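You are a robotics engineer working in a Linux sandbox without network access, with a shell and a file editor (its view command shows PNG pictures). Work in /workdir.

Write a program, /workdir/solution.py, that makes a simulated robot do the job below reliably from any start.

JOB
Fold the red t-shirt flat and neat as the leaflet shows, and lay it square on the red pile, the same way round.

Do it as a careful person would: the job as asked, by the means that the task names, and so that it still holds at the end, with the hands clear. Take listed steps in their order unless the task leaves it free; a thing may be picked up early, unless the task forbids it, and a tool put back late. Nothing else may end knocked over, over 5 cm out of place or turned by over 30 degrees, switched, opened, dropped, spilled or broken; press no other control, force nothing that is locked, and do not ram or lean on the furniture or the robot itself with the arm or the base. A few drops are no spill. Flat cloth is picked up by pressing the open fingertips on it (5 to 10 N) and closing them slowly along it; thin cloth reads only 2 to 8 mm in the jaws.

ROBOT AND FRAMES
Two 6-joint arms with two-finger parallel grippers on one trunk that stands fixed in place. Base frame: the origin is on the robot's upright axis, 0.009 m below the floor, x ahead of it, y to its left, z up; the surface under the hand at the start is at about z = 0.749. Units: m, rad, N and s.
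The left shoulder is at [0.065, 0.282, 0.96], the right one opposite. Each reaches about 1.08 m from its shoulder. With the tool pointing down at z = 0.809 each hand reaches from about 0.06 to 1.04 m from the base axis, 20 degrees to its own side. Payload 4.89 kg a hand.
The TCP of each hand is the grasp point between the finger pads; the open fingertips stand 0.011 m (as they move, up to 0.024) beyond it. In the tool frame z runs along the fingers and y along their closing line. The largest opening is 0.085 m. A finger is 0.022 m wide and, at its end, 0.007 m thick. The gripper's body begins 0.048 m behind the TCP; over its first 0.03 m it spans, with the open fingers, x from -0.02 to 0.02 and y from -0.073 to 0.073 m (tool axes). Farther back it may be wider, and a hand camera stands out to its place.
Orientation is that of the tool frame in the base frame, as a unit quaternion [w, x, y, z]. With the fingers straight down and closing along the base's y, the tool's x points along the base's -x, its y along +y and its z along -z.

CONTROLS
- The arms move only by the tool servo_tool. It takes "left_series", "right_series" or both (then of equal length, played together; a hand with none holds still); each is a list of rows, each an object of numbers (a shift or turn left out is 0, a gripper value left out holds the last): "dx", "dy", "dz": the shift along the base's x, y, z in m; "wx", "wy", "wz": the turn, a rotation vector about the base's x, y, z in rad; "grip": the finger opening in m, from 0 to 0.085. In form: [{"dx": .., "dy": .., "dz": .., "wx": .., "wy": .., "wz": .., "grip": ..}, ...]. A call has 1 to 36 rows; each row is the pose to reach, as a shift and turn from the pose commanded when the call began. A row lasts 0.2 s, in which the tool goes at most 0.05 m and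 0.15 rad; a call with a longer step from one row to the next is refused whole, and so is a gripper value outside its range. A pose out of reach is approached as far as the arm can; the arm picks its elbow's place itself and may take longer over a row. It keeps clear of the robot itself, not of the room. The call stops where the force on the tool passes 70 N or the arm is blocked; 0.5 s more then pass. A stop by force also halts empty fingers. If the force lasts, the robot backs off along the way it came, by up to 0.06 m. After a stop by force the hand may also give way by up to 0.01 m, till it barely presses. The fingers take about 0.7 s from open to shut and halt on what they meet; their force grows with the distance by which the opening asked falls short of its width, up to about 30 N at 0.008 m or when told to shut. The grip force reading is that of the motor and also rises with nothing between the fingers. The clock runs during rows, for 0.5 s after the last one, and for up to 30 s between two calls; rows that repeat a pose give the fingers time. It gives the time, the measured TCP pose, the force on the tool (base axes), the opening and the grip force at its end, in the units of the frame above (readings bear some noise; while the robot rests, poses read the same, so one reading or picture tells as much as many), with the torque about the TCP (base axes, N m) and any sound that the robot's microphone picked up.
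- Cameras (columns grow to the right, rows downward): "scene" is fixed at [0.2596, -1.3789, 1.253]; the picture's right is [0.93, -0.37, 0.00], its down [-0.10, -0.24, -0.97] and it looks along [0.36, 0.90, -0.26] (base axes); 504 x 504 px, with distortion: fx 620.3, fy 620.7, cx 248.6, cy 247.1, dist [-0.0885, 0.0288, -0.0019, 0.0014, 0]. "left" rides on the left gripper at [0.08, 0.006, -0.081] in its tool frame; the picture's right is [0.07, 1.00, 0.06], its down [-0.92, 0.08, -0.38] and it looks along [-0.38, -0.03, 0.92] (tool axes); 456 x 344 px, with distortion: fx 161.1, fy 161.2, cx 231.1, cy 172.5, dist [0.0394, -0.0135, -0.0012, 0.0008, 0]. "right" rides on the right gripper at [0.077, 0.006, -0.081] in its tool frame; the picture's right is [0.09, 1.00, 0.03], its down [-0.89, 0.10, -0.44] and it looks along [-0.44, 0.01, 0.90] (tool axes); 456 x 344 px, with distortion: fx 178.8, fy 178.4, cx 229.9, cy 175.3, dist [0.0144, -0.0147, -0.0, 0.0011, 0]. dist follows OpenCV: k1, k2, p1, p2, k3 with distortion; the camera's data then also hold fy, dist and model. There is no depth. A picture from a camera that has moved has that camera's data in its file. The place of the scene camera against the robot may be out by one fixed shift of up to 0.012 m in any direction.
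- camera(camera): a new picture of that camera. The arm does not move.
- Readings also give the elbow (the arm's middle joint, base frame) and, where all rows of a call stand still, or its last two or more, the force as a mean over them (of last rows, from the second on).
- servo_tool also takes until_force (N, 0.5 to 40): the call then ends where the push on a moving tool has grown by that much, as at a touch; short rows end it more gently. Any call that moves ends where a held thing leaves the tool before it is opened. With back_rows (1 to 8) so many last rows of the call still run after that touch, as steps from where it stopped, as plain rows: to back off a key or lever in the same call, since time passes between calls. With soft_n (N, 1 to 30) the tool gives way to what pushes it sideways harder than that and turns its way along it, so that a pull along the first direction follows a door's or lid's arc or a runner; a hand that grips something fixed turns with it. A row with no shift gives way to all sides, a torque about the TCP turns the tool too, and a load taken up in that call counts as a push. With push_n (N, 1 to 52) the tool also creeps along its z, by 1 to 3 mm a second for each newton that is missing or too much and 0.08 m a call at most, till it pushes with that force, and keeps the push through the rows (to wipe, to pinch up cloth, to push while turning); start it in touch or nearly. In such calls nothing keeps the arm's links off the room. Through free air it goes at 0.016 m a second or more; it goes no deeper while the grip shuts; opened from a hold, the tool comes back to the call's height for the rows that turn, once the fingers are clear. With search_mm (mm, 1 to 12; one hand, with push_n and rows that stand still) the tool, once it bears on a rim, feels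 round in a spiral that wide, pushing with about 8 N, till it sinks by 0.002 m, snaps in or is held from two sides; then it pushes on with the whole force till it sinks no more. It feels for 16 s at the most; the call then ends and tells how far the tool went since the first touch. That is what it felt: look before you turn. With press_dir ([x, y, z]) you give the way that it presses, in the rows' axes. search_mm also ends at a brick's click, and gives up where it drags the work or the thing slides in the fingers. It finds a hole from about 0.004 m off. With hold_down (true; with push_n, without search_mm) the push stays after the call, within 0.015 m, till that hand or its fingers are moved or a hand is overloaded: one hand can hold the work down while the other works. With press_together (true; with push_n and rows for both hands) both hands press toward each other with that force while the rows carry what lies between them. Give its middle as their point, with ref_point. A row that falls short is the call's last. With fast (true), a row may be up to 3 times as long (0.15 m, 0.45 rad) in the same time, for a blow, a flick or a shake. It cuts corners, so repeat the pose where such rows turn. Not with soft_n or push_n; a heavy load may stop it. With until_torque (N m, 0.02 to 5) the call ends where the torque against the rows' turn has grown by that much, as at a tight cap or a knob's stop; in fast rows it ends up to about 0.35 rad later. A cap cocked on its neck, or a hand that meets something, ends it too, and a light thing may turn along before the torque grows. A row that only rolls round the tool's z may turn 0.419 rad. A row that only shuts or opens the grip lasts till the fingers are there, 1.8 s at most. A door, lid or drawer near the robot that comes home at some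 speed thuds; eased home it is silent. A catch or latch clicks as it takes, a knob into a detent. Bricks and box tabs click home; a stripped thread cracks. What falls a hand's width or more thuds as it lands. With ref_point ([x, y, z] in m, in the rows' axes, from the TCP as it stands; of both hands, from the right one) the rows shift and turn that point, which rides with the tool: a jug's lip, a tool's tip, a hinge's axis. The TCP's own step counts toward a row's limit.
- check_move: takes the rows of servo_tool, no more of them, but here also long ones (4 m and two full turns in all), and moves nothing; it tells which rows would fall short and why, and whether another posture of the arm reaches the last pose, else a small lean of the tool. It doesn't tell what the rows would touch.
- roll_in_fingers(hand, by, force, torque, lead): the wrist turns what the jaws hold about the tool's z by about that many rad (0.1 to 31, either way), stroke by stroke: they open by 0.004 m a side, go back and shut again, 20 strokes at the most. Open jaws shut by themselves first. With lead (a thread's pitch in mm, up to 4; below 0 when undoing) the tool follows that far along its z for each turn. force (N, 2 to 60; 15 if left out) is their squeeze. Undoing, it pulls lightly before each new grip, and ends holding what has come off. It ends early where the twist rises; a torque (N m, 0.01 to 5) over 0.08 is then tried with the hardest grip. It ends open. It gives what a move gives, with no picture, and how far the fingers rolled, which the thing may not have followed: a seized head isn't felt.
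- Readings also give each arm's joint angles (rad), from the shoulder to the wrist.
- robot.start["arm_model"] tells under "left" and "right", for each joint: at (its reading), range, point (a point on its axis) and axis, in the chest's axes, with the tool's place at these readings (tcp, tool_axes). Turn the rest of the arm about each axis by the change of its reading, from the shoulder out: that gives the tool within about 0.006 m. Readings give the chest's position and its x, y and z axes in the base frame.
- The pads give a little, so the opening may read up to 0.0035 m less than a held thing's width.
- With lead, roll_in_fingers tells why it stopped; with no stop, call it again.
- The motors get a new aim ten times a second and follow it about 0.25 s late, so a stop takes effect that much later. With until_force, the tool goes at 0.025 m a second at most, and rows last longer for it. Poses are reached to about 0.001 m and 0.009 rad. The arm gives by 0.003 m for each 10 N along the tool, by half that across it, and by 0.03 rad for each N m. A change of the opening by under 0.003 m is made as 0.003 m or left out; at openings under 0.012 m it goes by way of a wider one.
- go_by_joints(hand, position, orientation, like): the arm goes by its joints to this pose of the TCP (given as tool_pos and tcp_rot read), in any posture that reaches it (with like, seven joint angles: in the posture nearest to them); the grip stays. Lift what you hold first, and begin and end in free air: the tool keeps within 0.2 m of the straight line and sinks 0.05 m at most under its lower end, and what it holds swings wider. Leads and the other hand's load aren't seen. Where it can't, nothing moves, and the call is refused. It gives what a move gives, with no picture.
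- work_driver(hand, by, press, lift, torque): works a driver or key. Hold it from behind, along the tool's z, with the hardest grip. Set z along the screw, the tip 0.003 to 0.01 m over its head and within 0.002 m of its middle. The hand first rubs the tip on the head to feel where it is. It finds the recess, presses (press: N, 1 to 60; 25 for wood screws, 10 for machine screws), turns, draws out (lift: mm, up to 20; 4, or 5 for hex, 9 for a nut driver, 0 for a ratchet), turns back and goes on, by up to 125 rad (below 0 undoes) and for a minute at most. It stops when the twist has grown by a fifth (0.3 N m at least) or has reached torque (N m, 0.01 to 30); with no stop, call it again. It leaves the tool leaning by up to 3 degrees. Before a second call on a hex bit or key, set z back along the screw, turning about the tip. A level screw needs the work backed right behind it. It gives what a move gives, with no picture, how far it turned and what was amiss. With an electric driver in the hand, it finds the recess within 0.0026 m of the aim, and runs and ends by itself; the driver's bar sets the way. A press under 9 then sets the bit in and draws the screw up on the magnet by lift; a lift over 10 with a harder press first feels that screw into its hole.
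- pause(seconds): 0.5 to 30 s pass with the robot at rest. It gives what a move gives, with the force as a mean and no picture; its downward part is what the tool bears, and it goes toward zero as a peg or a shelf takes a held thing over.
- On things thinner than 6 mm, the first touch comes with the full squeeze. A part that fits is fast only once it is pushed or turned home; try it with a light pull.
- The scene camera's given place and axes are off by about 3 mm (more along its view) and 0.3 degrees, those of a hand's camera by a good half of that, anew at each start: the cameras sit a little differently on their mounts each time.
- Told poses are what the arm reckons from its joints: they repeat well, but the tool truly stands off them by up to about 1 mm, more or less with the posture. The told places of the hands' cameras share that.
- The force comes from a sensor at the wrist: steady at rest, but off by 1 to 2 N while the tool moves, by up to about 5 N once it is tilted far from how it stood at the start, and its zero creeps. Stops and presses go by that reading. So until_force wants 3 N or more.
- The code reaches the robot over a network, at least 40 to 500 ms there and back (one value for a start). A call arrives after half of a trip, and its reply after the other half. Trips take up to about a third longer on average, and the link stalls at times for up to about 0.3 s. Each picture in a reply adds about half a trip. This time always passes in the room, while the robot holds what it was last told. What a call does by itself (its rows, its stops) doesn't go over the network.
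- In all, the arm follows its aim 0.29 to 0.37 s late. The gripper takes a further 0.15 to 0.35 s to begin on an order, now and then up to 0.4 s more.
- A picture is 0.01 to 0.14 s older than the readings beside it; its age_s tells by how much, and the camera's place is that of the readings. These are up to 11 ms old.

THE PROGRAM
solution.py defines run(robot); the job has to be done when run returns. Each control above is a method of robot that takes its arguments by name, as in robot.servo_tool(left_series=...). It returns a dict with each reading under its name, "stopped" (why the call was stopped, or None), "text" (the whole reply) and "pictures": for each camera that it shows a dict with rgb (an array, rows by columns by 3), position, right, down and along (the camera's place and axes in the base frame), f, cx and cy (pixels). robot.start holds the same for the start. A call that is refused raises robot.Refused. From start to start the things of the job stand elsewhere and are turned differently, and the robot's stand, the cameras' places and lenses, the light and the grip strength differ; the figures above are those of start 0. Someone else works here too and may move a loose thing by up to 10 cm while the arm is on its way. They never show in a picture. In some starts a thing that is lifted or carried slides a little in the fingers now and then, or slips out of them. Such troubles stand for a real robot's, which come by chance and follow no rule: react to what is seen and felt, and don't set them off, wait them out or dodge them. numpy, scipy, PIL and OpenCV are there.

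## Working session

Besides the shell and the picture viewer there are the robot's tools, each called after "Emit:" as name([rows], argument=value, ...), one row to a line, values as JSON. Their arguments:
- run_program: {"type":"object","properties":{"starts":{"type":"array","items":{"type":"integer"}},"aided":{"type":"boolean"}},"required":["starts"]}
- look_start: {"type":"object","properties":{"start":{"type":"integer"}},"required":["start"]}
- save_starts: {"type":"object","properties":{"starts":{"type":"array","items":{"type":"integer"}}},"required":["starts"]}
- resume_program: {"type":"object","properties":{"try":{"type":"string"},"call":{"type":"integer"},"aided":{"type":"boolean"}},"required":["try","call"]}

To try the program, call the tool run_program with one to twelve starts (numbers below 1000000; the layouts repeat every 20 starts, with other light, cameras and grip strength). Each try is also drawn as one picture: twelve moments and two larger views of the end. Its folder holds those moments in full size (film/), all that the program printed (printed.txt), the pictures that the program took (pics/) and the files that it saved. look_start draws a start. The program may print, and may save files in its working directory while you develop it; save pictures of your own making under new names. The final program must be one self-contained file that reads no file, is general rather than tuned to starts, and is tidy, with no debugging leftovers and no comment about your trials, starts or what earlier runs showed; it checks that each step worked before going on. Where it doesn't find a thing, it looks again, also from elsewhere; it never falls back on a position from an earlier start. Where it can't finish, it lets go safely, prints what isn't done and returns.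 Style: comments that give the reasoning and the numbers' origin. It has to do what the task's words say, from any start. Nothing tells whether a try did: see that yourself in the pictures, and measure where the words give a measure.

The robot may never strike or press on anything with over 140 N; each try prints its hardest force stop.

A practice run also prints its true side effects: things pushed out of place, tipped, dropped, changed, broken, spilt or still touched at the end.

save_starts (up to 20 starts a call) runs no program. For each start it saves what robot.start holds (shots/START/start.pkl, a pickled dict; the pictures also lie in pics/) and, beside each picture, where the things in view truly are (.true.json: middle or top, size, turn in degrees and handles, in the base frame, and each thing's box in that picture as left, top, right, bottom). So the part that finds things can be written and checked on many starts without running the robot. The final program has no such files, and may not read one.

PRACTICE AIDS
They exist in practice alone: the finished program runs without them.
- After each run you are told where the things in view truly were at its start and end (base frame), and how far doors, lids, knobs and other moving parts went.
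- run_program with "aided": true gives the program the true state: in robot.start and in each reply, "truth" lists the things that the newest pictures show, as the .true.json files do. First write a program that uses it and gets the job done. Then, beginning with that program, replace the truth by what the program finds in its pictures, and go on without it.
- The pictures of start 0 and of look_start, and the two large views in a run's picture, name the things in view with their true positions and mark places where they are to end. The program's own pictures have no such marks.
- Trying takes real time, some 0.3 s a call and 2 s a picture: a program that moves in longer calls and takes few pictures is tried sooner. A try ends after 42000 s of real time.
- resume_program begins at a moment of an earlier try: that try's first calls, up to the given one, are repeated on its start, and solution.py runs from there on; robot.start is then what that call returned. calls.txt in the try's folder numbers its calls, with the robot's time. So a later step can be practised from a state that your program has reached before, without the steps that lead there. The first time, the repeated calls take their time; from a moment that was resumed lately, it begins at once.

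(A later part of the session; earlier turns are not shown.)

```bash
cd /workdir && cat src/d_shirt.py src/e_scout.py src/f_moves.py
```

```text
# ---------------------------------------------------------------- the shirt in the pictures
#
# The shirt's frame has its origin in the middle of the body and its first axis toward the
# collar. The outline was measured on the shirt lying flat.

LENGTH, HALF_WIDTH = 0.486, 0.171
TOP = LENGTH / 2
HALF_OUTLINE = np.array([(-TOP, HALF_WIDTH),                 # corner of the hem
                         (TOP - 0.197, HALF_WIDTH),          # armpit
                         (TOP - 0.197, 0.218),               # lower corner of the cuff
                         (TOP - 0.117, 0.264),               # upper corner of the cuff
                         (TOP - 0.050, 0.150),               # shoulder
                         (TOP, 0.050),                       # side of the collar
                         (TOP - 0.008, 0.025)])              # back of the neck
OUTLINE = resample(np.vstack([HALF_OUTLINE, HALF_OUTLINE[::-1] * [1, -1]]))
SHIRT_AREA = cv2.contourArea(OUTLINE.astype(np.float32))
FOLDED_SIZE = (0.236, 0.2)     # half the length less what the crease takes up; the leaflet's width
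FOLDED_HEIGHT = 0.025
TAPER = 0.028


def crease(along):
    """How far a side crease lies from the middle. The creases close in toward the hem, because the
    narrow flaps there unroll by some 2 cm when the folded shirt is turned over."""
    return 0.0975 + TAPER * along


def folded_outline(sides, halved=False):
    """The outline with these sides (1: left, -1: right) folded in, and the hem up if halved."""
    along, across = OUTLINE.T
    for side in sides:
        across = side * np.minimum(side * across, crease(along.clip(0) if halved else along))
    # The hem fills in a part of the shoulders' slope.
    return resample(np.c_[(along + 0.012).clip(0.004, TOP - 0.004) if halved else along, across])


def sleeveless(points):
    """An outline cut off at the shoulders: a sleeve that lies turned in is folded away just as well."""
    widest = np.where(points[:, 0] > 0, HALF_OUTLINE[4, 1], np.inf)
    return np.c_[points[:, 0], points[:, 1].clip(-widest, widest)]


class Sight:
    """The shirt as seen from above."""

    def __init__(self, grid, mask, printed):
        self.grid, self.mask = grid, mask
        self.rim = grid.outline(mask)
        self.centre = grid.xy[mask].mean(0)
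        self.area = mask.sum() * grid.cell ** 2
        self.depths = grid.cell * np.where(mask, ndimage.distance_transform_edt(mask) - 0.5,
                                           0.5 - ndimage.distance_transform_edt(~mask))
        self.pizza, self.letters = (grid.xy[(self.depths > -0.015) & part] for part in printed)

    def depth(self, points):
        """How far points lie inside the rim."""
        pixels = (np.atleast_2d(points) - self.grid.origin) / self.grid.cell
        return ndimage.map_coordinates(self.depths, pixels.T[::-1], order=1, mode='nearest')

    def edge(self, point, outward):
        """Where the line through a point leaves the cloth, as near that point as it does."""
        steps = np.arange(-0.08, 0.08, 0.001)
        inside = self.depth(point + steps[:, None] * outward) > 0
        leaves = steps[:-1][inside[:-1] & ~inside[1:]]
        if not len(leaves):
            raise Setback('an edge of the shirt is not where it should be')
        return point + leaves[np.abs(leaves).argmin()] * outward

    def corners(self, arm=0.026, widest=np.radians(130)):
        """Where the rim juts out: its index there, the angle, and the direction into the cloth."""
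        steps = round(arm / RIM_STEP)
        ahead, behind = (np.roll(self.rim, k, 0) - self.rim for k in (-steps, steps))
        angles = (angle_of(behind.T) - angle_of(ahead.T)) % (2 * np.pi)
        sharpest = angles == ndimage.minimum_filter1d(angles, 2 * steps + 1, mode='wrap')
        return [(k, angles[k], heading(angle_of(ahead[k]) + angles[k] / 2))
                for k in np.flatnonzero(sharpest & (angles < widest))]

    def hem(self):
        """The two corners of the hem, or None: a straight edge as long as the shirt is wide,
        from which both sides leave at right angles."""
        best = (1, None)
        for (first, *_), (second, *_) in itertools.permutations(self.corners(0.04), 2):
            rim = np.roll(self.rim, -first, 0)
            last = (second - first) % len(rim)
            along, inward = Frame(rim[0], angle_of(rim[last] - rim[0])).local(rim).T
            if last + 90 < len(rim):
                width = along[last]
                sides = np.r_[along[-45:], along[last:last + 45] - width]
                flaw = max(abs(width - 2 * HALF_WIDTH + 0.015) / 0.05, np.abs(inward[:last]).max() / 0.04,
                           np.abs(sides).max() / 0.04, 0.06 / max(min(inward[-45], inward[last + 45]), 1e-3))
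                if flaw < best[0]:
                    best = (flaw, rim[[0, last]])
        return best[1]

    def shows_front(self, hem):
        """Whether the print's lettering shows, which lies half way up the front.

        A collar end that has flopped over onto the back shows print too, but with the pizza
        nearer the hem. The counted part of the lettering covers some 550 cells.
        """
        up, across = hem.local(self.letters).T
        in_place = (np.abs(up - TOP) < 0.03) & (np.abs(np.abs(across) - 0.05) < 0.02)
        return in_place.sum() - (hem.local(self.pizza)[:, 0] < TOP - 0.03).sum() > 200

    def fit(self, outline, guess, table):
        """The shirt's frame if it has this outline, and the worst misfit either way.

        What hangs over the table's rim is left out.
        """
        def on_table(points):
            return points[table.outside(frame.world(points)) < -0.012]

        body, frame = sleeveless(outline), guess
        shift = self.rim[table.outside(self.rim) < -0.012].mean(0) - guess.world(on_table(outline).mean(0))
        frame = Frame(guess.centre + shift, guess.angle)
        for scale in (0.02, 0.004):
            firm = on_table(outline[(body == outline).all(1)][::3])
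            place = optimize.least_squares(lambda place: self.depth(Frame(place[:2], place[2]).world(firm)),
                                           np.r_[frame.centre, frame.angle], loss='cauchy', f_scale=scale, x_scale=(1, 1, 5)).x
            frame = Frame(place[:2], place[2])
        seen = sleeveless(frame.local(self.rim))
        return frame, max(cKDTree(one).query(on_table(other))[0].max() for one, other in ((body, seen), (seen, body)))


def find_pile(picture, z, near):
    """The pile's footprint, its first axis toward the collar, and the cells of its print; or None.

    The pizza slice points away from the collar, so its cells are skewed that way.
    """
    grid = Grid(near, 0.34, 0.002)
    colours, shown = grid.draw(picture, z)
    if shown.mean() < 0.2:
        return None
    colours = balanced(colours, shown)
    red = ndimage.binary_opening(cloth(colours) & shown, iterations=2)
    found = blobs(ndimage.binary_opening(ndimage.binary_fill_holes(red), iterations=6), 0.035 / grid.cell ** 2)
    for blob in sorted(found, key=lambda blob: np.linalg.norm(grid.xy[blob].mean(0) - near))[:1]:
        slices = blobs(ndimage.binary_fill_holes(yellow(colours, red & blob)), 0.002 / grid.cell ** 2)
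        centre, size, degrees = cv2.minAreaRect(grid.xy[blob].astype(np.float32))
        if slices and max(size) < 0.31 and shown[ndimage.binary_dilation(blob, iterations=3)].all():
            cells = grid.xy[max(slices, key=np.sum)]
            quarter = min(range(4), key=lambda k: np.mean(
                ((cells - cells.mean(0)) @ heading(np.radians(degrees + 90 * k))) ** 3))
            return Frame(centre, wrap(np.radians(degrees + 90 * quarter)), np.roll(size, quarter)), cells
    return None


# ---------------------------------------------------------------- finding the things

PINCH_OPENING = 0.044
CLOTH_HEIGHT = 0.004           # the level of a flat shirt's rim: two layers


class Scout:
    """Looks and feels, and keeps the room's description up to date."""

    def __init__(self, hands, planner):
        self.hands, self.planner, self.room = hands, planner, hands.room
        self.shirt_at = self.pile_print = None

    def locate(self, pictures, overview):
        """Note where the table, the leaflet, the heap and the pile are. False if one is missing."""
        room = self.room
        shirts = find_shirts(pictures, room.z)
        if len(shirts) < 2:
            return False
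        table = find_table([*pictures, overview], room.z, shirts[0])
        leaflet = find_leaflet([*pictures, overview], room.z, table)
        shirts = find_shirts(pictures, room.z, table)
        if len(shirts) < 2 or not leaflet:
            return False
        room.table, room.leaflet = table, leaflet
        self.shirt_at, room.pile = shirts[0], Frame(shirts[1], table.angle, (0.28, 0.28))
        return True

    def survey(self):
        """Look around from above the leaflet's height till all is found, then feel the heights."""
        hands, room = self.hands, self.room
        pictures = []
        for ahead, aside in ((0.5, 0.22), (0.68, 0.25), (0.95, 0.3), (0.6, 0.6), (1.0, 0.0)):
            hands.go({hand: hands.viewpoint(hand, np.array([ahead, aside * SIDE[hand] - 0.1]), 0.65,
                                            np.array([0.65, 0.3 * SIDE[hand] - 0.05]))[1] for hand in HANDS}, WIDE_OPEN)
            pictures += [hands.picture(hand) for hand in HANDS]
            if len(pictures) > 4:
                overview = hands.robot.camera(camera='scene')['pictures']['scene']
                if self.locate(pictures, overview):
                    break
        else:
            raise GiveUp('the shirt, the pile and the leaflet were not all found')
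        spots = room.spots(0.08)
        apart = np.linalg.norm(spots - self.shirt_at, axis=1)
        room.z = self.feel(spots[apart > 0.3], apart[apart > 0.3], room.z)
        self.locate(pictures, overview)
        room.pile_height = self.feel(room.pile.world([(0, 0), (-0.04, 0)]), [0, 0.1], room.z + room.pile_height) - room.z
        self.measure_pile()

    def feel(self, spots, dislike, rough_z):
        """The height of the surface, by a touch at the handiest of some spots."""
        tracks = np.array([[[pose_at(spot, rough_z + 0.03, (0, 1))]] for spot in spots])
        cost, plan = self.planner.plan(tracks[np.argmin(self.planner.rough_cost(tracks) + dislike)])
        if cost > IMPOSSIBLE:
            raise GiveUp('the table or the pile is out of reach')
        (hand, (pose,)), = plan.items()
        self.hands.go({hand: pose}, PINCH_OPENING)
        touched = self.hands.follow({hand: [raised(pose, -0.065)]}, 0.002, until_force=4)
        # A leaning finger touches with the corner of its 22 mm wide tip.
        lean = np.linalg.norm(pose[4:])
        z = self.hands.pose[hand][2] + tip_rise(PINCH_OPENING) - 0.011 * np.sin(lean)
        self.hands.follow({hand: [raised(pose, 0.06)]})
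        if not touched:
            raise Setback('no surface was felt where one was seen')
        return z

    def sight_pile(self):
        room = self.room
        for height, back in ((0.48, 0), (0.6, 0.05), (0.7, 0.15)):
            picture = self.hands.look(room.pile.centre, height, room.pile.centre - back * room.table.axes[0])
            found = find_pile(picture, room.z + room.pile_height - 0.005, room.pile.centre)
            if found:
                return found
        raise Setback('the pile was not recognised')

    def measure_pile(self):
        self.room.pile, self.pile_print = self.sight_pile()

    def silhouette(self):
        """The rim of the pile and of what lies on it, in the pile's frame. Each half is seen from
        straight above its side, so that a flap that hangs down there shows as well."""
        room, pile = self.room, self.room.pile
        grid = Grid(pile.centre, 0.28, 0.002)
        halves = []
        for side in (1, -1):
            picture = self.hands.look(pile.world((0.02, side * pile.size[1] / 2)), 0.42)
            seen, _, _ = cloth_from_above(grid, [picture], room.z + room.pile_height - FOLDED_HEIGHT / 2,
                                          room.table.outside(grid.xy) < -0.005)
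            if not seen.any():
                raise Setback('the pile is no longer where it was seen')
            rim = pile.local(grid.outline(ndimage.binary_opening(seen, iterations=2)))
            halves.append(rim[side * rim[:, 1] > 0])
        return np.vstack(halves)

    def pile_has_moved(self, pictures):
        """Whether half of the pile's pizza print is missing from its place, as after a shift of 3 cm."""
        room = self.room
        grid = Grid(room.pile.centre, 0.3, 0.004)
        within = room.table.outside(grid.xy) < -0.06
        _, count, printed = cloth_from_above(grid, pictures, room.z + room.pile_height, within)
        return grid.read((count > 0) & ~printed[0], self.pile_print).mean() > 0.5

    def shirt_in(self, pictures):
        """The shirt in these pictures or None, and places at its rim that they do not show."""
        room = self.room
        grid = Grid(self.shirt_at, 0.6, 0.002)
        within = (room.table.outside(grid.xy) < 0.03) & (room.leaflet.outside(grid.xy) > 0)
        common, count, printed = cloth_from_above(grid, pictures, room.z + CLOTH_HEIGHT, within)
        common = ndimage.binary_opening(common & (room.pile.outside(grid.xy) > 0.012), iterations=2)
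        found = blobs(ndimage.binary_fill_holes(common), 0.012 / grid.cell ** 2)
        if not found:
            return None, []
        mask = max(found, key=np.sum)
        return Sight(grid, mask, printed), grid.xy[ndimage.binary_dilation(mask, iterations=4) & (count == 0)]

    def sight_shirt(self):
        """The whole shirt, from above and from either side, so that only its footprint counts."""
        hands, table = self.hands, self.room.table
        for target in (self.shirt_at, *table.world([(-0.1, 0.3), (-0.1, 0), (0.15, 0.2)])):
            self.shirt_at = target
            pictures = [hands.look(target, 0.62)]
            sight, unseen = self.shirt_in(pictures)
            if sight:
                break
        else:
            raise GiveUp('the shirt is not on the table')
        self.shirt_at = sight.centre
        radius = np.linalg.norm(sight.rim - sight.centre, axis=1).max()
        for hand in HANDS:
            over = sight.centre + [0, SIDE[hand] * min(radius + 0.03, 0.2)]
            pictures.append(hands.look(sight.centre, min(0.2 + 1.2 * radius, 0.55), over, [hand]))
        if self.pile_has_moved(pictures):
            self.measure_pile()
        for _ in range(4):
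            sight, unseen = self.shirt_in(pictures)
            if not sight:
                break
            if not len(unseen):
                self.shirt_at = sight.centre
                return sight
            pictures.append(hands.look(unseen[len(unseen) // 2], 0.55))
        raise Setback('the shirt could not be seen whole')

    def still_there(self, sight, hand, spot):
        """Whether the hand's camera shows the cloth around a spot as it was sighted."""
        grid = Grid(spot, 0.3, 0.002)
        colours, shown = grid.draw(self.hands.picture(hand), self.room.z + CLOTH_HEIGHT)
        depth = sight.grid.read(sight.depths, grid.xy)
        bare = shown & (depth < 0) & (self.room.free(grid.xy) > 0)
        if bare.sum() < 1000:
            return True        # the other hand is in the way, and its own camera will tell
        seen = cloth(balanced(colours, bare))
        far = np.linalg.norm(grid.xy - spot, axis=-1)
        inside, beside = (seen[part][np.argsort(far[part])[:400]]
                          for part in (shown & (depth > 0.005), bare & (np.abs(depth + 0.011) < 0.005)))
        log('still', inside.mean().round(2), beside.sum() / max(beside.size, 1))
        # High folds hide some of the table beside the rim, so that test is the milder one.
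        return inside.sum() >= 0.9 * inside.size and beside.sum() <= 0.8 * beside.size


# ---------------------------------------------------------------- the tracks of each step
#
# Each step is laid out in the shirt's frame, so that it can be tried on paper for any place
# on the table. A track begins where the finger on the cloth stands during the pinch.

BITE = 0.025                   # from the cloth's edge to that finger
LAYER = 0.0028                 # fingertips on the flat shirt's two layers stand 5.6 mm high
SLOPE_SHARE = 0.55
HANG = LENGTH + 0.035          # held this high by any edge, the shirt clears the table
LET_GO_LEAN = np.radians(35)   # fingers that point back along the cloth leave its edge flat
CREASE_OPENING = 0.056         # the eight layers of the last crease bulge further out
CREASE_HELD = 0.022            # how far that crease comes to lie behind the fingertips
CREASE_SPAN = FOLDED_SIZE[1] - 2 * BITE
FROM_HEM = np.array([(1, 0), (1, 0)])       # the ways in which two pinches sweep the cloth
FROM_SIDES = np.array([(0, -1), (0, 1)])
UNMOVED = Frame((0, 0), 0)


def pinch_pose(spot, z, inward, layers=2, opening=PINCH_OPENING):
    """Open fingers with one tip on a spot of the cloth. They lean so that the other tip,
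    beyond the cloth's edge, is just clear of the table."""
    slope = (SLOPE_SHARE * layers * LAYER) / opening
    return pose_at(spot - inward * opening / 2, z + 0.005, inward, slope * inward)


def carried(before, after, stages):
    """Stages between two pairs of poses, in which the pair turns about its middle as one body."""
    pairs = np.array([before, after])
    middles = pairs[..., :2].mean(1, keepdims=True)
    pairs[..., :2] -= middles
    turn = wrap(angle_of(pairs[1, 0]) - angle_of(pairs[0, 0]))
    pairs[1, :, 3] = pairs[0, :, 3] + turn + wrap(pairs[1, :, 3] - pairs[0, :, 3] - turn)
    poses = np.zeros((2, stages, 6))
    for k, share in enumerate(np.linspace(0, 1, stages + 2)[1:-1]):
        for pair, middle, weight, angle in zip(pairs, middles, (1 - share, share), turn * np.array([share, share - 1])):
            axes = Frame((0, 0), angle).axes
            poses[:, k] += weight * np.c_[middle + pair[:, :2] @ axes, pair[:, 2], pair[:, 3] + angle, pair[:, 4:] @ axes]
    return poses


def joined(first, second, stages=3):
    """Two pairs of tracks, with the carry from the one to the other."""
    first, second = np.array(first), np.array(second)
    return np.concatenate([first, carried(first[:, -1], second[:, 0], stages), second], 1)


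def take_tracks(frame, z, spots, inward):
    """Pinch the cloth's edge at these spots and raise it a little."""
    return [[pinch_pose(spot, z, into), pose_at(spot, z + 0.04, into)]
            for spot, into in zip(frame.world(spots), inward @ frame.axes)]


def lay_tracks(frame, z, span=2 * (HALF_WIDTH - BITE) + 0.005, closing=FROM_HEM):
    """Lay the hanging shirt down a 45 degree slope, so that it trails behind the hands."""
    end = BITE - TOP
    stages = ((end + HANG, HANG, 0), (end + HANG / 2, HANG / 2, 0), (end + 0.05, 0.045, 0.7), (end, 0.016, 0.7))
    return [[pose_at(frame.world((along, side * span / 2)), z + height, across @ frame.axes,
                     share * LET_GO_LEAN * frame.axes[0]) for along, height, share in stages]
            for side, across in zip((1, -1), closing)]


def fold_tracks(spots, landings, z, layers, stages):
    """Carry cloth over a crease. The arc is a quarter flatter than a circle, or it would lift the crease."""
    return [[pinch_pose(spot, z, unit(landing - spot), layers)]
            + [pose_at(spot + (landing - spot) * (1 - np.cos(np.pi * share)) / 2,
                       z + 0.005 + share * (2 * layers * LAYER + 0.003)
                       + 0.375 * np.linalg.norm(landing - spot) * np.sin(np.pi * share),
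                       landing - spot, share * LET_GO_LEAN * unit(spot - landing))
               for share in np.linspace(0, 1, stages)[1:]] for spot, landing in zip(spots, landings)]


def within_edges(sight, spot, *outward):
    """The spot, moved till it is one bite from the true edges in these directions."""
    for direction in outward if sight else ():
        spot = sight.edge(spot, direction) - BITE * direction
    return spot


def side_tracks(frame, z, side, sight=None, stages=3, second=False):
    """One hand takes the hem's corner, the other the cuff near its upper corner.

    The second crease is measured from where the first truly lies, so that they run parallel.
    """
    up, out = frame.axes * [[1], [side]]
    hem, cuff = frame.world(HALF_OUTLINE[[0, 3]] * [1, side])
    if sight:
        cuff = sight.rim[np.argmax(sight.rim @ (out + 0.25 * up))]
    spots = np.array([within_edges(sight, hem + BITE * (up - out), out, -up),
                      within_edges(sight, cuff - 0.012 * up, out) - (0 if sight else BITE) * out])
    along = frame.local(spots)[:, 0]
    opposite = frame.world(np.c_[along, -side * crease(along)])
    if second:
        opposite = np.array([sight.edge(point, -out) for point in opposite])
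    across = unit(out - TAPER * up)
    beyond = (spots - opposite) @ across - 2 * crease(along)
    return fold_tracks(spots, spots - 2 * np.outer(beyond, across), z, 2, stages)


def hem_tracks(frame, z, sight=None, stages=3):
    """Both hands take the hem by the creases and lay it level with the collar's top."""
    spots = np.array([within_edges(sight, frame.world((BITE - TOP, side * (crease(-TOP) - BITE))),
                                   side * frame.axes[1], -frame.axes[0]) for side in (1, -1)])
    landings = frame.world(np.c_[np.full(2, TOP - BITE), frame.local(spots)[:, 1]])
    return fold_tracks(spots, landings, z, 4, stages)


def lift_tracks(frame, z, sight=None):
    """Peel the folded shirt off the table by its last crease, where the fingers clamp the flaps too."""
    up, left = frame.axes
    spots = [within_edges(sight, frame.world((BITE, side * CREASE_SPAN / 2)), -up, side * left) + 0.003 * up
             for side in (1, -1)]
    return [[pinch_pose(spot, z, up, 4, CREASE_OPENING)]
            + [pose_at(spot + along * up, z + height, up) for along, height in ((0.04, 0.13), (0.16, 0.3))]
            for spot in spots]


def pile_tracks(pile, z, span=CREASE_SPAN):
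    """Draw the hanging shirt from the pile's far edge to its near one, which turns it over."""
    hang = TOP - CREASE_HELD
    stages = ((hang - 0.11, hang + 0.03, 0), (hang + 0.01, hang + 0.018, 0), (hang / 2 + 0.005, hang / 2 + 0.014, 0.3),
              (0.025, 0.04, 0.85), (0, 0.02, 1))
    return [[pose_at(pile.world((CREASE_HELD - FOLDED_SIZE[0] / 2 + along, side * span / 2)), z + height,
                     -pile.axes[0], share * 0.5 * LET_GO_LEAN * pile.axes[0]) for along, height, share in stages]
            for side in (-1, 1)]


def on_the_way(frame, goal, shares, pivot=(0, 0)):
    """Frames between two, the pivot going straight and the rest turning about it."""
    turn, start, end = wrap(goal.angle - frame.angle), frame.world(pivot), goal.world(pivot)
    frames = [Frame(start + share * (end - start), frame.angle + share * turn) for share in shares]
    return [Frame(at.world(np.negative(pivot)), at.angle) for at in frames]


def slide_track(frames, z, spot=(0, 0), closing=np.pi / 2):
    """Fingertips that press on a spot of a thing, and shift and turn with it through these frames."""
    return [pose_at(at.world(spot), z + 0.005, heading(at.angle + closing)) for at in frames]
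```

```bash
cd /workdir && sed -n 1,330p src/g_job.py
```

```text
# ---------------------------------------------------------------- handling cloth

HELD_WIDTH = 0.001             # empty jaws read 0; the task gives 2 mm at least for cloth
WHOLE_CREASE = 0.005           # all eight layers read 6 to 7.5 mm in the jaws, four under 4 mm
HOVER = 0.13                   # clears the heap and shows the camera the cloth below
BRISK = 0.08                   # m a row, for lifting
DOWN = [0, 0, -1]


class Fingers:
    """Pressing, pinching and letting go."""

    def __init__(self, hands, scout):
        self.hands, self.scout, self.room = hands, scout, hands.room

    def holding(self):
        return [hand for hand in HANDS if HELD_WIDTH < self.hands.width(hand) < 0.028]

    def touching_height(self, pose, opening, thickness):
        """A pose's height when the higher finger meets the cloth or the lower one the table."""
        tool_x, tool_y, tool_z = np.abs(rotation_of(pose)[2])
        return (self.room.z + max(thickness - tool_y * opening / 2, tool_y * (opening / 2 + 0.007))
                + 0.011 * tool_x - tip_rise(opening) * tool_z)

    def press(self, sight, plan, opening, thickness, force):
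        """Set the open fingertips on the cloth, after a last look that it has not been moved."""
        hands = self.hands
        poses = {hand: track[0].copy() for hand, track in plan.items()}
        _, above = self.scout.planner.plan([[raised(pose, HOVER)] for pose in poses.values()],
                                           pressed=(), orders=[tuple(plan)], held=True)
        hands.go({hand: track[0] for hand, track in above.items()}, opening, plan)
        if sight and not all(self.scout.still_there(sight, hand, plan[hand][0][:2]) for hand in poses):
            raise Setback('the shirt is no longer where it was seen')
        unloaded = {hand: hands.force(hand)[2] for hand in poses}
        for pose in poses.values():
            pose[2] = self.touching_height(pose, opening, thickness) - 0.001
        hands.follow({hand: [raised(pose, 0.025), pose] for hand, pose in poses.items()}, [ROW_SHIFT, 0.013])
        for rows in (3, 3, 5, 8, 12, 20):
            if all(hands.force(hand)[2] - unloaded[hand] > 2.5 for hand in poses):
                return
            hands.play({hand: np.array([hands.pose[hand]] * rows) for hand in poses}, push_n=force, press_dir=DOWN)
        raise Setback('the fingertips met nothing')

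    def pinch(self, sight, plan, layers, opening=PINCH_OPENING):
        """Take the cloth's edge at the start of each hand's track.

        One finger presses on the cloth and stays there while the other, just clear of the
        table, sweeps the edge up against it. So the rest of the shirt does not move. With no
        sight of an edge, both fingers close on the spot between them.
        """
        hands = self.hands
        sweeps = dict.fromkeys(plan, np.zeros(6))
        for hand, track in plan.items() if sight else ():
            closing = rotation_of(track[0])[:, 1]
            inward = np.sign(np.diff(sight.depth(track[0][:2] + np.outer((-0.02, 0.02), closing[:2]))))
            sweeps[hand] = np.r_[inward * closing * opening / 2, 0, 0, 0]
        self.press(sight, plan, opening, layers * LAYER, PRESS_N)
        # The fingers lag the arm by about a row.
        shut, moved = np.array([[0, 0, 1, 2, 3, 4, 5, 5], [0, 0, 0, 1, 2, 3, 4, 5]]) / 5
        hands.play({hand: hands.pose[hand] + np.outer(moved, sweeps[hand]) for hand in plan},
                   opening * (1 - shut), push_n=PRESS_N, press_dir=DOWN)
        self.check_hold(plan)

    def slide(self, sight, plan, thickness, force):
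        """Press on something with the fingers wide apart and take it along the tracks."""
        hands = self.hands
        self.press(sight, plan, WIDE_OPEN, thickness, force)
        level = {}
        for hand, track in plan.items():
            heights = np.array([self.touching_height(pose, WIDE_OPEN, thickness) for pose in track])
            level[hand] = np.c_[track[:, :2], hands.pose[hand][2] + heights - heights[0], track[:, 3:]][1:]
        hands.follow(level, 0.02, push_n=force, press_dir=DOWN)
        hands.follow({hand: hands.arms[hand].drawn_in([raised(hands.pose[hand], 0.08)]) for hand in plan})

    def check_hold(self, plan):
        if set(self.holding()) != set(plan):
            raise Setback('a hand has no cloth in it')

    def let_go(self, holders):
        """Open and draw the fingers back along themselves, then up."""
        hands = self.hands
        tracks = {hand: hands.arms[hand].drawn_in([hands.pose[hand], *withdrawn(hands.pose[hand])]) for hand in holders}
        hands.follow(tracks, [ROW_SHIFT, 0.023, ROW_SHIFT], np.clip(max(map(hands.width, holders)), 0.03, WIDE_OPEN))


# ---------------------------------------------------------------- the job

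WIDEST_HOLD = 0.56             # from a cuff to the far corner of the hem, less the bites
SLIDE_COST = 6.0               # what it is worth not to have to shift the shirt or the pile
# Cloth slides on the table with a third of its load, so a third of the shirt could hang over
# the rim before it slips off. This much is a fifth.
OVERHANG = 0.1
LONGEST_PUSH = 0.22            # flat cloth buckles when 0.27 m of it are pushed ahead of the fingers
MOST_STEPS = 40                # six steps do it if nothing goes wrong
MOST_SETBACKS = 12
ASKEW = (0, 0.4, -0.4)         # how far a corner may be pinched off its best line, in rad


class Job:
    def __init__(self, robot):
        self.room = Room()
        self.hands = Hands(robot, self.room)
        self.planner = Planner(self.hands.arms, self.room)
        self.scout = Scout(self.hands, self.planner)
        self.fingers = Fingers(self.hands, self.scout)
        self.frame = None          # where the shirt was last laid
        self.laid_by = None        # 'tips' or 'hem'
        self.hem_lays = 0          # since the last shake
        self.fetches = 0           # slides since the shirt was last lifted
        self.pile_home = None      # where the pile belongs, once it has been drawn nearer
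        self.chance = np.random.default_rng(0)

    # Searching

    def plan(self, tracks, **options):
        cost, plan = self.planner.plan(tracks, **options)
        if cost > IMPOSSIBLE:
            raise Setback('the arms cannot reach for the next step')
        return plan

    def headings(self, degrees):
        return self.room.table.angle + np.radians(np.arange(0, 360, degrees))

    def fits(self, rims):
        """Whether cloth with these rims (..., point, 2) stays on the table and off the other things."""
        return (self.room.clear(rims).min(-1) > 0.015) & (self.room.table.outside(rims).max(-1) < OVERHANG)

    def places(self, outline, angles):
        """Frames in which a shirt of this outline has room, and the cost of a narrow fit in each."""
        middle = outline.mean(0)
        spots = self.room.spots(0.08)
        spots = spots[np.linalg.norm(spots, axis=1) < 1.05]
        frames = []
        for angle in angles:
            turn = Frame((0, 0), angle)
            roomy = self.fits(spots[:, None] + turn.world(outline[::12] - middle))
            frames += [Frame(spot - turn.world(middle), angle) for spot in spots[roomy]]
        free = np.array([self.room.free(frame.world(outline[::12])).min() for frame in frames])
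        return np.array(frames), np.interp(free, (-OVERHANG, 0.015, 0.05), (12, 0.7, 0))

    def rough_costs(self, frames, tracks_in, **options):
        """The rough cost of a step in each frame. Most are ruled out by the arms' length alone."""
        tracks = np.array([tracks_in(frame, self.room.z) for frame in frames])
        costs = np.full(len(frames), 10 * IMPOSSIBLE)
        near = np.flatnonzero(self.planner.at_arms_length(tracks)) if len(frames) else []
        for first in range(0, len(near), 60):
            costs[near[first:first + 60]] = self.planner.rough_cost(tracks[near[first:first + 60]], **options)
        return costs

    def best_plan(self, options, tracks_of, tries=25, **settings):
        """Of options given as (rough cost, further cost, option), the cheapest that can be planned:
        its whole cost, the plan and the option."""
        best = (IMPOSSIBLE, None, None)
        for count, (rough, further, option) in enumerate(sorted(options, key=lambda o: o[0] + o[1])):
            if rough + further >= best[0] or count > tries * (1 if best[1] else 20):
                break
            cost, plan = self.planner.plan(tracks_of(option), **settings)
            if cost + further < best[0]:
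                best = (cost + further, plan, option)
        return best

    # Sliding

    def slide_plan(self, outline, frames):
        """How to press on a shirt so that it follows these frames without buckling, or None."""
        z, rim = self.room.z, outline[::8]
        passed = np.array([frame.world(rim) for frame in frames])
        if self.room.clear(passed[1:]).min() < -0.01 or self.room.table.outside(passed[1:]).max() > OVERHANG + 0.02:
            return None
        settings = dict(pressed=range(len(frames)))
        closings = np.radians([90, 45, 135, 0])
        if np.linalg.norm(rim - rim.mean(0), axis=1).max() < 0.18:
            return self.best_plan([(0, 0, closing) for closing in closings],
                                  lambda closing: [slide_track(frames, z, rim.mean(0), closing)], **settings)[1]
        spots = rim.mean(0) + lattice(*[np.arange(-0.28, 0.29, 0.04)] * 2).reshape(-1, 2)
        spots = spots[[cv2.pointPolygonTest(rim.astype(np.float32), tuple(spot), True) > 0.05 for spot in spots]]
        if len(spots) < 2:
            return None
        tracks = np.array([[slide_track(frames, z, spot, closing) for closing in closings] for spot in spots])
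        left, right = (self.planner.alone(hand, tracks, **settings) for hand in HANDS)
        # For each spot and bit of the rim: how far that is pushed ahead of it, or borne along beside it.
        way = angle_of((frames[2].local(passed[3]) - frames[2].local(passed[1])).T)
        ahead, aside = (((rim - spots[:, None]) * heading(angle).T).sum(-1) for angle in (way, way + np.pi / 2))
        burdens = np.maximum(ahead, 0.7 * np.abs(aside))
        options = []
        for k, j in itertools.permutations(range(len(spots)), 2):
            burden = np.minimum(burdens[k], burdens[j]).max()
            if burden < LONGEST_PUSH and np.linalg.norm(spots[k] - spots[j]) > 0.15:
                options.append((left[k].min() + right[j].min(), 40 * burden + 5 * (spots[j] - spots[k]) @ frames[2].axes[:, 1],
                                [tracks[k, left[k].argmin()], tracks[j, right[j].argmin()]]))
        return self.best_plan(options, lambda pair: pair, tries=4, **settings)[1]

    def bring_within_reach(self, sight, frame, outline, step):
        """Slide the shirt toward a place where a step can be done. Its new frame, or None."""
        z, pivot = self.room.z, outline.mean(0)
        goals = []
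        for turn in np.radians(sorted(range(-175, 176, 14), key=abs)):
            if len(goals) > 2 and abs(turn) > min(goal[0] for goal in goals):
                break
            places, costs = self.places(outline, [frame.angle + turn])
            costs += [abs(turn) + 8 * np.linalg.norm(place.world(pivot) - frame.world(pivot)) for place in places]
            found = self.best_plan(zip(self.rough_costs(places, step), costs, places), lambda place: step(place, z), tries=5)
            if found[1]:
                goals.append(found)
        goals.sort(key=lambda goal: goal[0])
        for some in (goals[:3], goals[3:]):
            for share, (_, _, goal) in itertools.product((1, 0.6, 0.35, 0.2), some):
                frames = on_the_way(frame, goal, np.linspace(0, share, 5), pivot)
                plan = self.slide_plan(outline, frames)
                if plan:
                    log('slide', share, frame.centre, np.degrees(frame.angle).round(), goal.centre, np.degrees(goal.angle).round())
                    self.fingers.slide(sight, plan, LAYER * min(2 * SHIRT_AREA / sight.area, 8), 5)
                    self.scout.shirt_at = frames[-1].world(pivot)
                    return frames[-1]
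        return None

    # Spreading

    def fetch(self, sight, step):
        """Slide a shirt that is not yet in order, if a few slides have not been spent on that already.

        `step` gets the frame that takes points of the table to where their cloth would then be.
        """
        self.fetches += 1
        moved = self.fetches < 5 and self.bring_within_reach(sight, Frame((0, 0), 0), sight.rim, step)
        if moved and self.frame:
            self.frame = Frame(moved.world(self.frame.centre), self.frame.angle + moved.angle)
        return bool(moved)

    def tips(self, sight):
        """Pairs of places to take a crumpled shirt by, best first: sharp corners far apart.

        A corner beside the print is part of the chest, not of a cuff or the hem. What hung
        lowest in the last shake is a true end of the shirt, and taking it brings a new shape.
        """
        found = []
        for k, angle, inward in sight.corners(widest=np.radians(148)):
            on_chest = (np.linalg.norm(sight.pizza - sight.rim[k], axis=1) < 0.045).sum() > 20
            found.append((sight.rim[k] + 1.2 * BITE * inward, inward, 0.05 * angle + 0.1 * on_chest))
        pairs = [[np.array(part) for part in zip(*pair)] for pair in itertools.combinations(found, 2)]

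        def dislike(pair):
            spots, _, flaws = pair
            hung = self.frame.local(spots)[:, 0].max() + self.chance.uniform(0, 0.06) if self.laid_by == 'tips' else 0
            return flaws.sum() - np.linalg.norm(spots[0] - spots[1]) - hung

        return [pair[:2] for pair in sorted(pairs, key=dislike)]

    def lift(self, sight, plan, layers, frame, by):
        """Pinch the shirt and carry it to where it hangs free, ready to be laid out in a frame."""
        self.fingers.pinch(sight, plan, layers)
        self.frame, self.laid_by, self.fetches, self.scout.shirt_at = frame, by, 0, frame.centre
        self.hands.follow({hand: track[1:5] for hand, track in plan.items()}, [0.02, BRISK, BRISK, BRISK])
        self.fingers.check_hold(plan)

    def shake_out(self, sight):
        """Take two tips, pull the cloth taut between them and lay it down again."""
        hands, z = self.hands, self.room.z
        frames, further = self.places(OUTLINE * [-1, 1], self.headings(15))
        rough = self.rough_costs(frames, lambda frame, z: lay_tracks(frame, z, WIDEST_HOLD), pressed=())
        frames, further, rough = (part[rough < IMPOSSIBLE] for part in (frames, further, rough))
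        # What trails some 0.3 m behind the hands is to be taken next.
        further += np.minimum(20, self.rough_costs(frames, lambda frame, z: take_tracks(
            frame, z, [(0.08, 0.17), (0.08, -0.17)], [(-1, 0)] * 2)))
        # It should also hang over the table, in case it slips, and have room to turn out wide.
        further += [20 * np.maximum(0.08 - self.room.free(frame.world([(-0.1, 0.3), (-0.1, -0.3), (TOP + 0.06, 0)])), 0).sum()
                    + 2 * abs(frame.axes[1] @ unit(frame.centre)) for frame in frames]
        for rank, (spots, inward) in enumerate(self.tips(sight)[:6]):
            take = take_tracks(UNMOVED, z, spots, inward)
            if self.planner.plan(take, turns=ASKEW)[0] > IMPOSSIBLE:
                if rank == 0 and self.fetch(sight, lambda moved, z: take_tracks(moved, z, spots, inward)):
                    return
                continue
            span = max(np.linalg.norm(spots[0] - spots[1]) - 0.02, 0.33)
            options = [(cost, more + 0.5 * abs(wrap(frame.angle + order * np.pi / 2 - angle_of(spots[0] - spots[1]))),
                        (frame, order)) for cost, more, frame in zip(rough, further, frames) for order in (1, -1)]
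            _, plan, option = self.best_plan(options, lambda option: np.concatenate([
                joined(take[::option[1]], lay_tracks(option[0], z, span, FROM_SIDES), 2)[:, :5],
                lay_tracks(option[0], z, WIDEST_HOLD, FROM_SIDES)], 1), turns=ASKEW)
            if plan:
                break
        else:
            return self.hang_from_one_hand(sight)
        self.hem_lays = 0
        self.lift(sight, plan, 3, option[0], 'tips')
        hands.follow({hand: track[5:6] for hand, track in plan.items()}, 0.005, until_force=4)
        # The cloth takes about 130 N a metre, so 24 mm less leaves 1 N of pull.
        span = np.linalg.norm((hands.pose['left'] - hands.pose['right'])[:2]) - 0.024
        tracks = np.array(lay_tracks(self.frame, z, span))
        tracks[..., 3] = [track[5:, 3] for track in plan.values()]
        hands.follow(self.plan(tracks, pressed=(), orders=[tuple(plan)], held=True))
        self.fingers.let_go(plan)

    def hang_from_one_hand(self, sight):
        """For a shirt that two hands cannot take."""
        options = [(0, angle, take_tracks(UNMOVED, self.room.z, [sight.rim[k] + 1.2 * BITE * inward], [inward]))
                   for k, angle, inward in sight.corners(widest=np.radians(170))]
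        plan = self.best_plan(options, lambda tracks: tracks, turns=ASKEW)[1]
        if not plan:
            raise GiveUp('the shirt is out of reach')
        self.fingers.pinch(sight, plan, 3)
        self.trail(*plan)

    def trail(self, hand):
        """Lay a shirt that hangs from one hand down at length, where both its ends can be taken."""
        z = self.room.z
        frames, further = self.places(resample(Frame((0, 0), 0, (0.64, 0.24)).corners()), self.headings(30))
        further += np.minimum(20, self.rough_costs(frames, lambda frame, z: take_tracks(
            frame, z, [(TOP, 0), (-TOP, 0)], [(-1, 0), (1, 0)])))
        _, plan, frame = self.best_plan([(0, cost, frame) for cost, frame in zip(further, frames)],
                                        lambda frame: lay_tracks(frame, z, 0)[:1], tries=100, pressed=(), orders=[(hand,)])
        if not plan:
            raise GiveUp('there is no place within reach to lay the shirt down')
        self.laid_by, self.hem_lays, self.fetches, self.scout.shirt_at = None, 0, 0, frame.centre
        self.hands.go({hand: plan[hand][0]}, None, plan)
        self.hands.follow({hand: plan[hand][1:]})
        self.fingers.let_go(plan)

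    def folding_places(self, angles):
        """Options for laying the shirt by its hem, with what the steps that follow would cost there."""
        z = self.room.z
        frames, narrow = self.places(OUTLINE, angles)
        rough = self.rough_costs(frames, lay_tracks, pressed=())
        frames, narrow, rough = (part[rough < IMPOSSIBLE] for part in (frames, narrow, rough))
        # With the collar pointing the pile's way, the arms would cross in turning the shirt over.
        narrow += [SLIDE_COST * (frame.axes[0] @ self.room.pile.axes[0] > 0.15) for frame in frames]
        steps = [lambda frame, z: side_tracks(frame, z, 1), lambda frame, z: side_tracks(frame, z, -1),
                 hem_tracks, lift_tracks]
```

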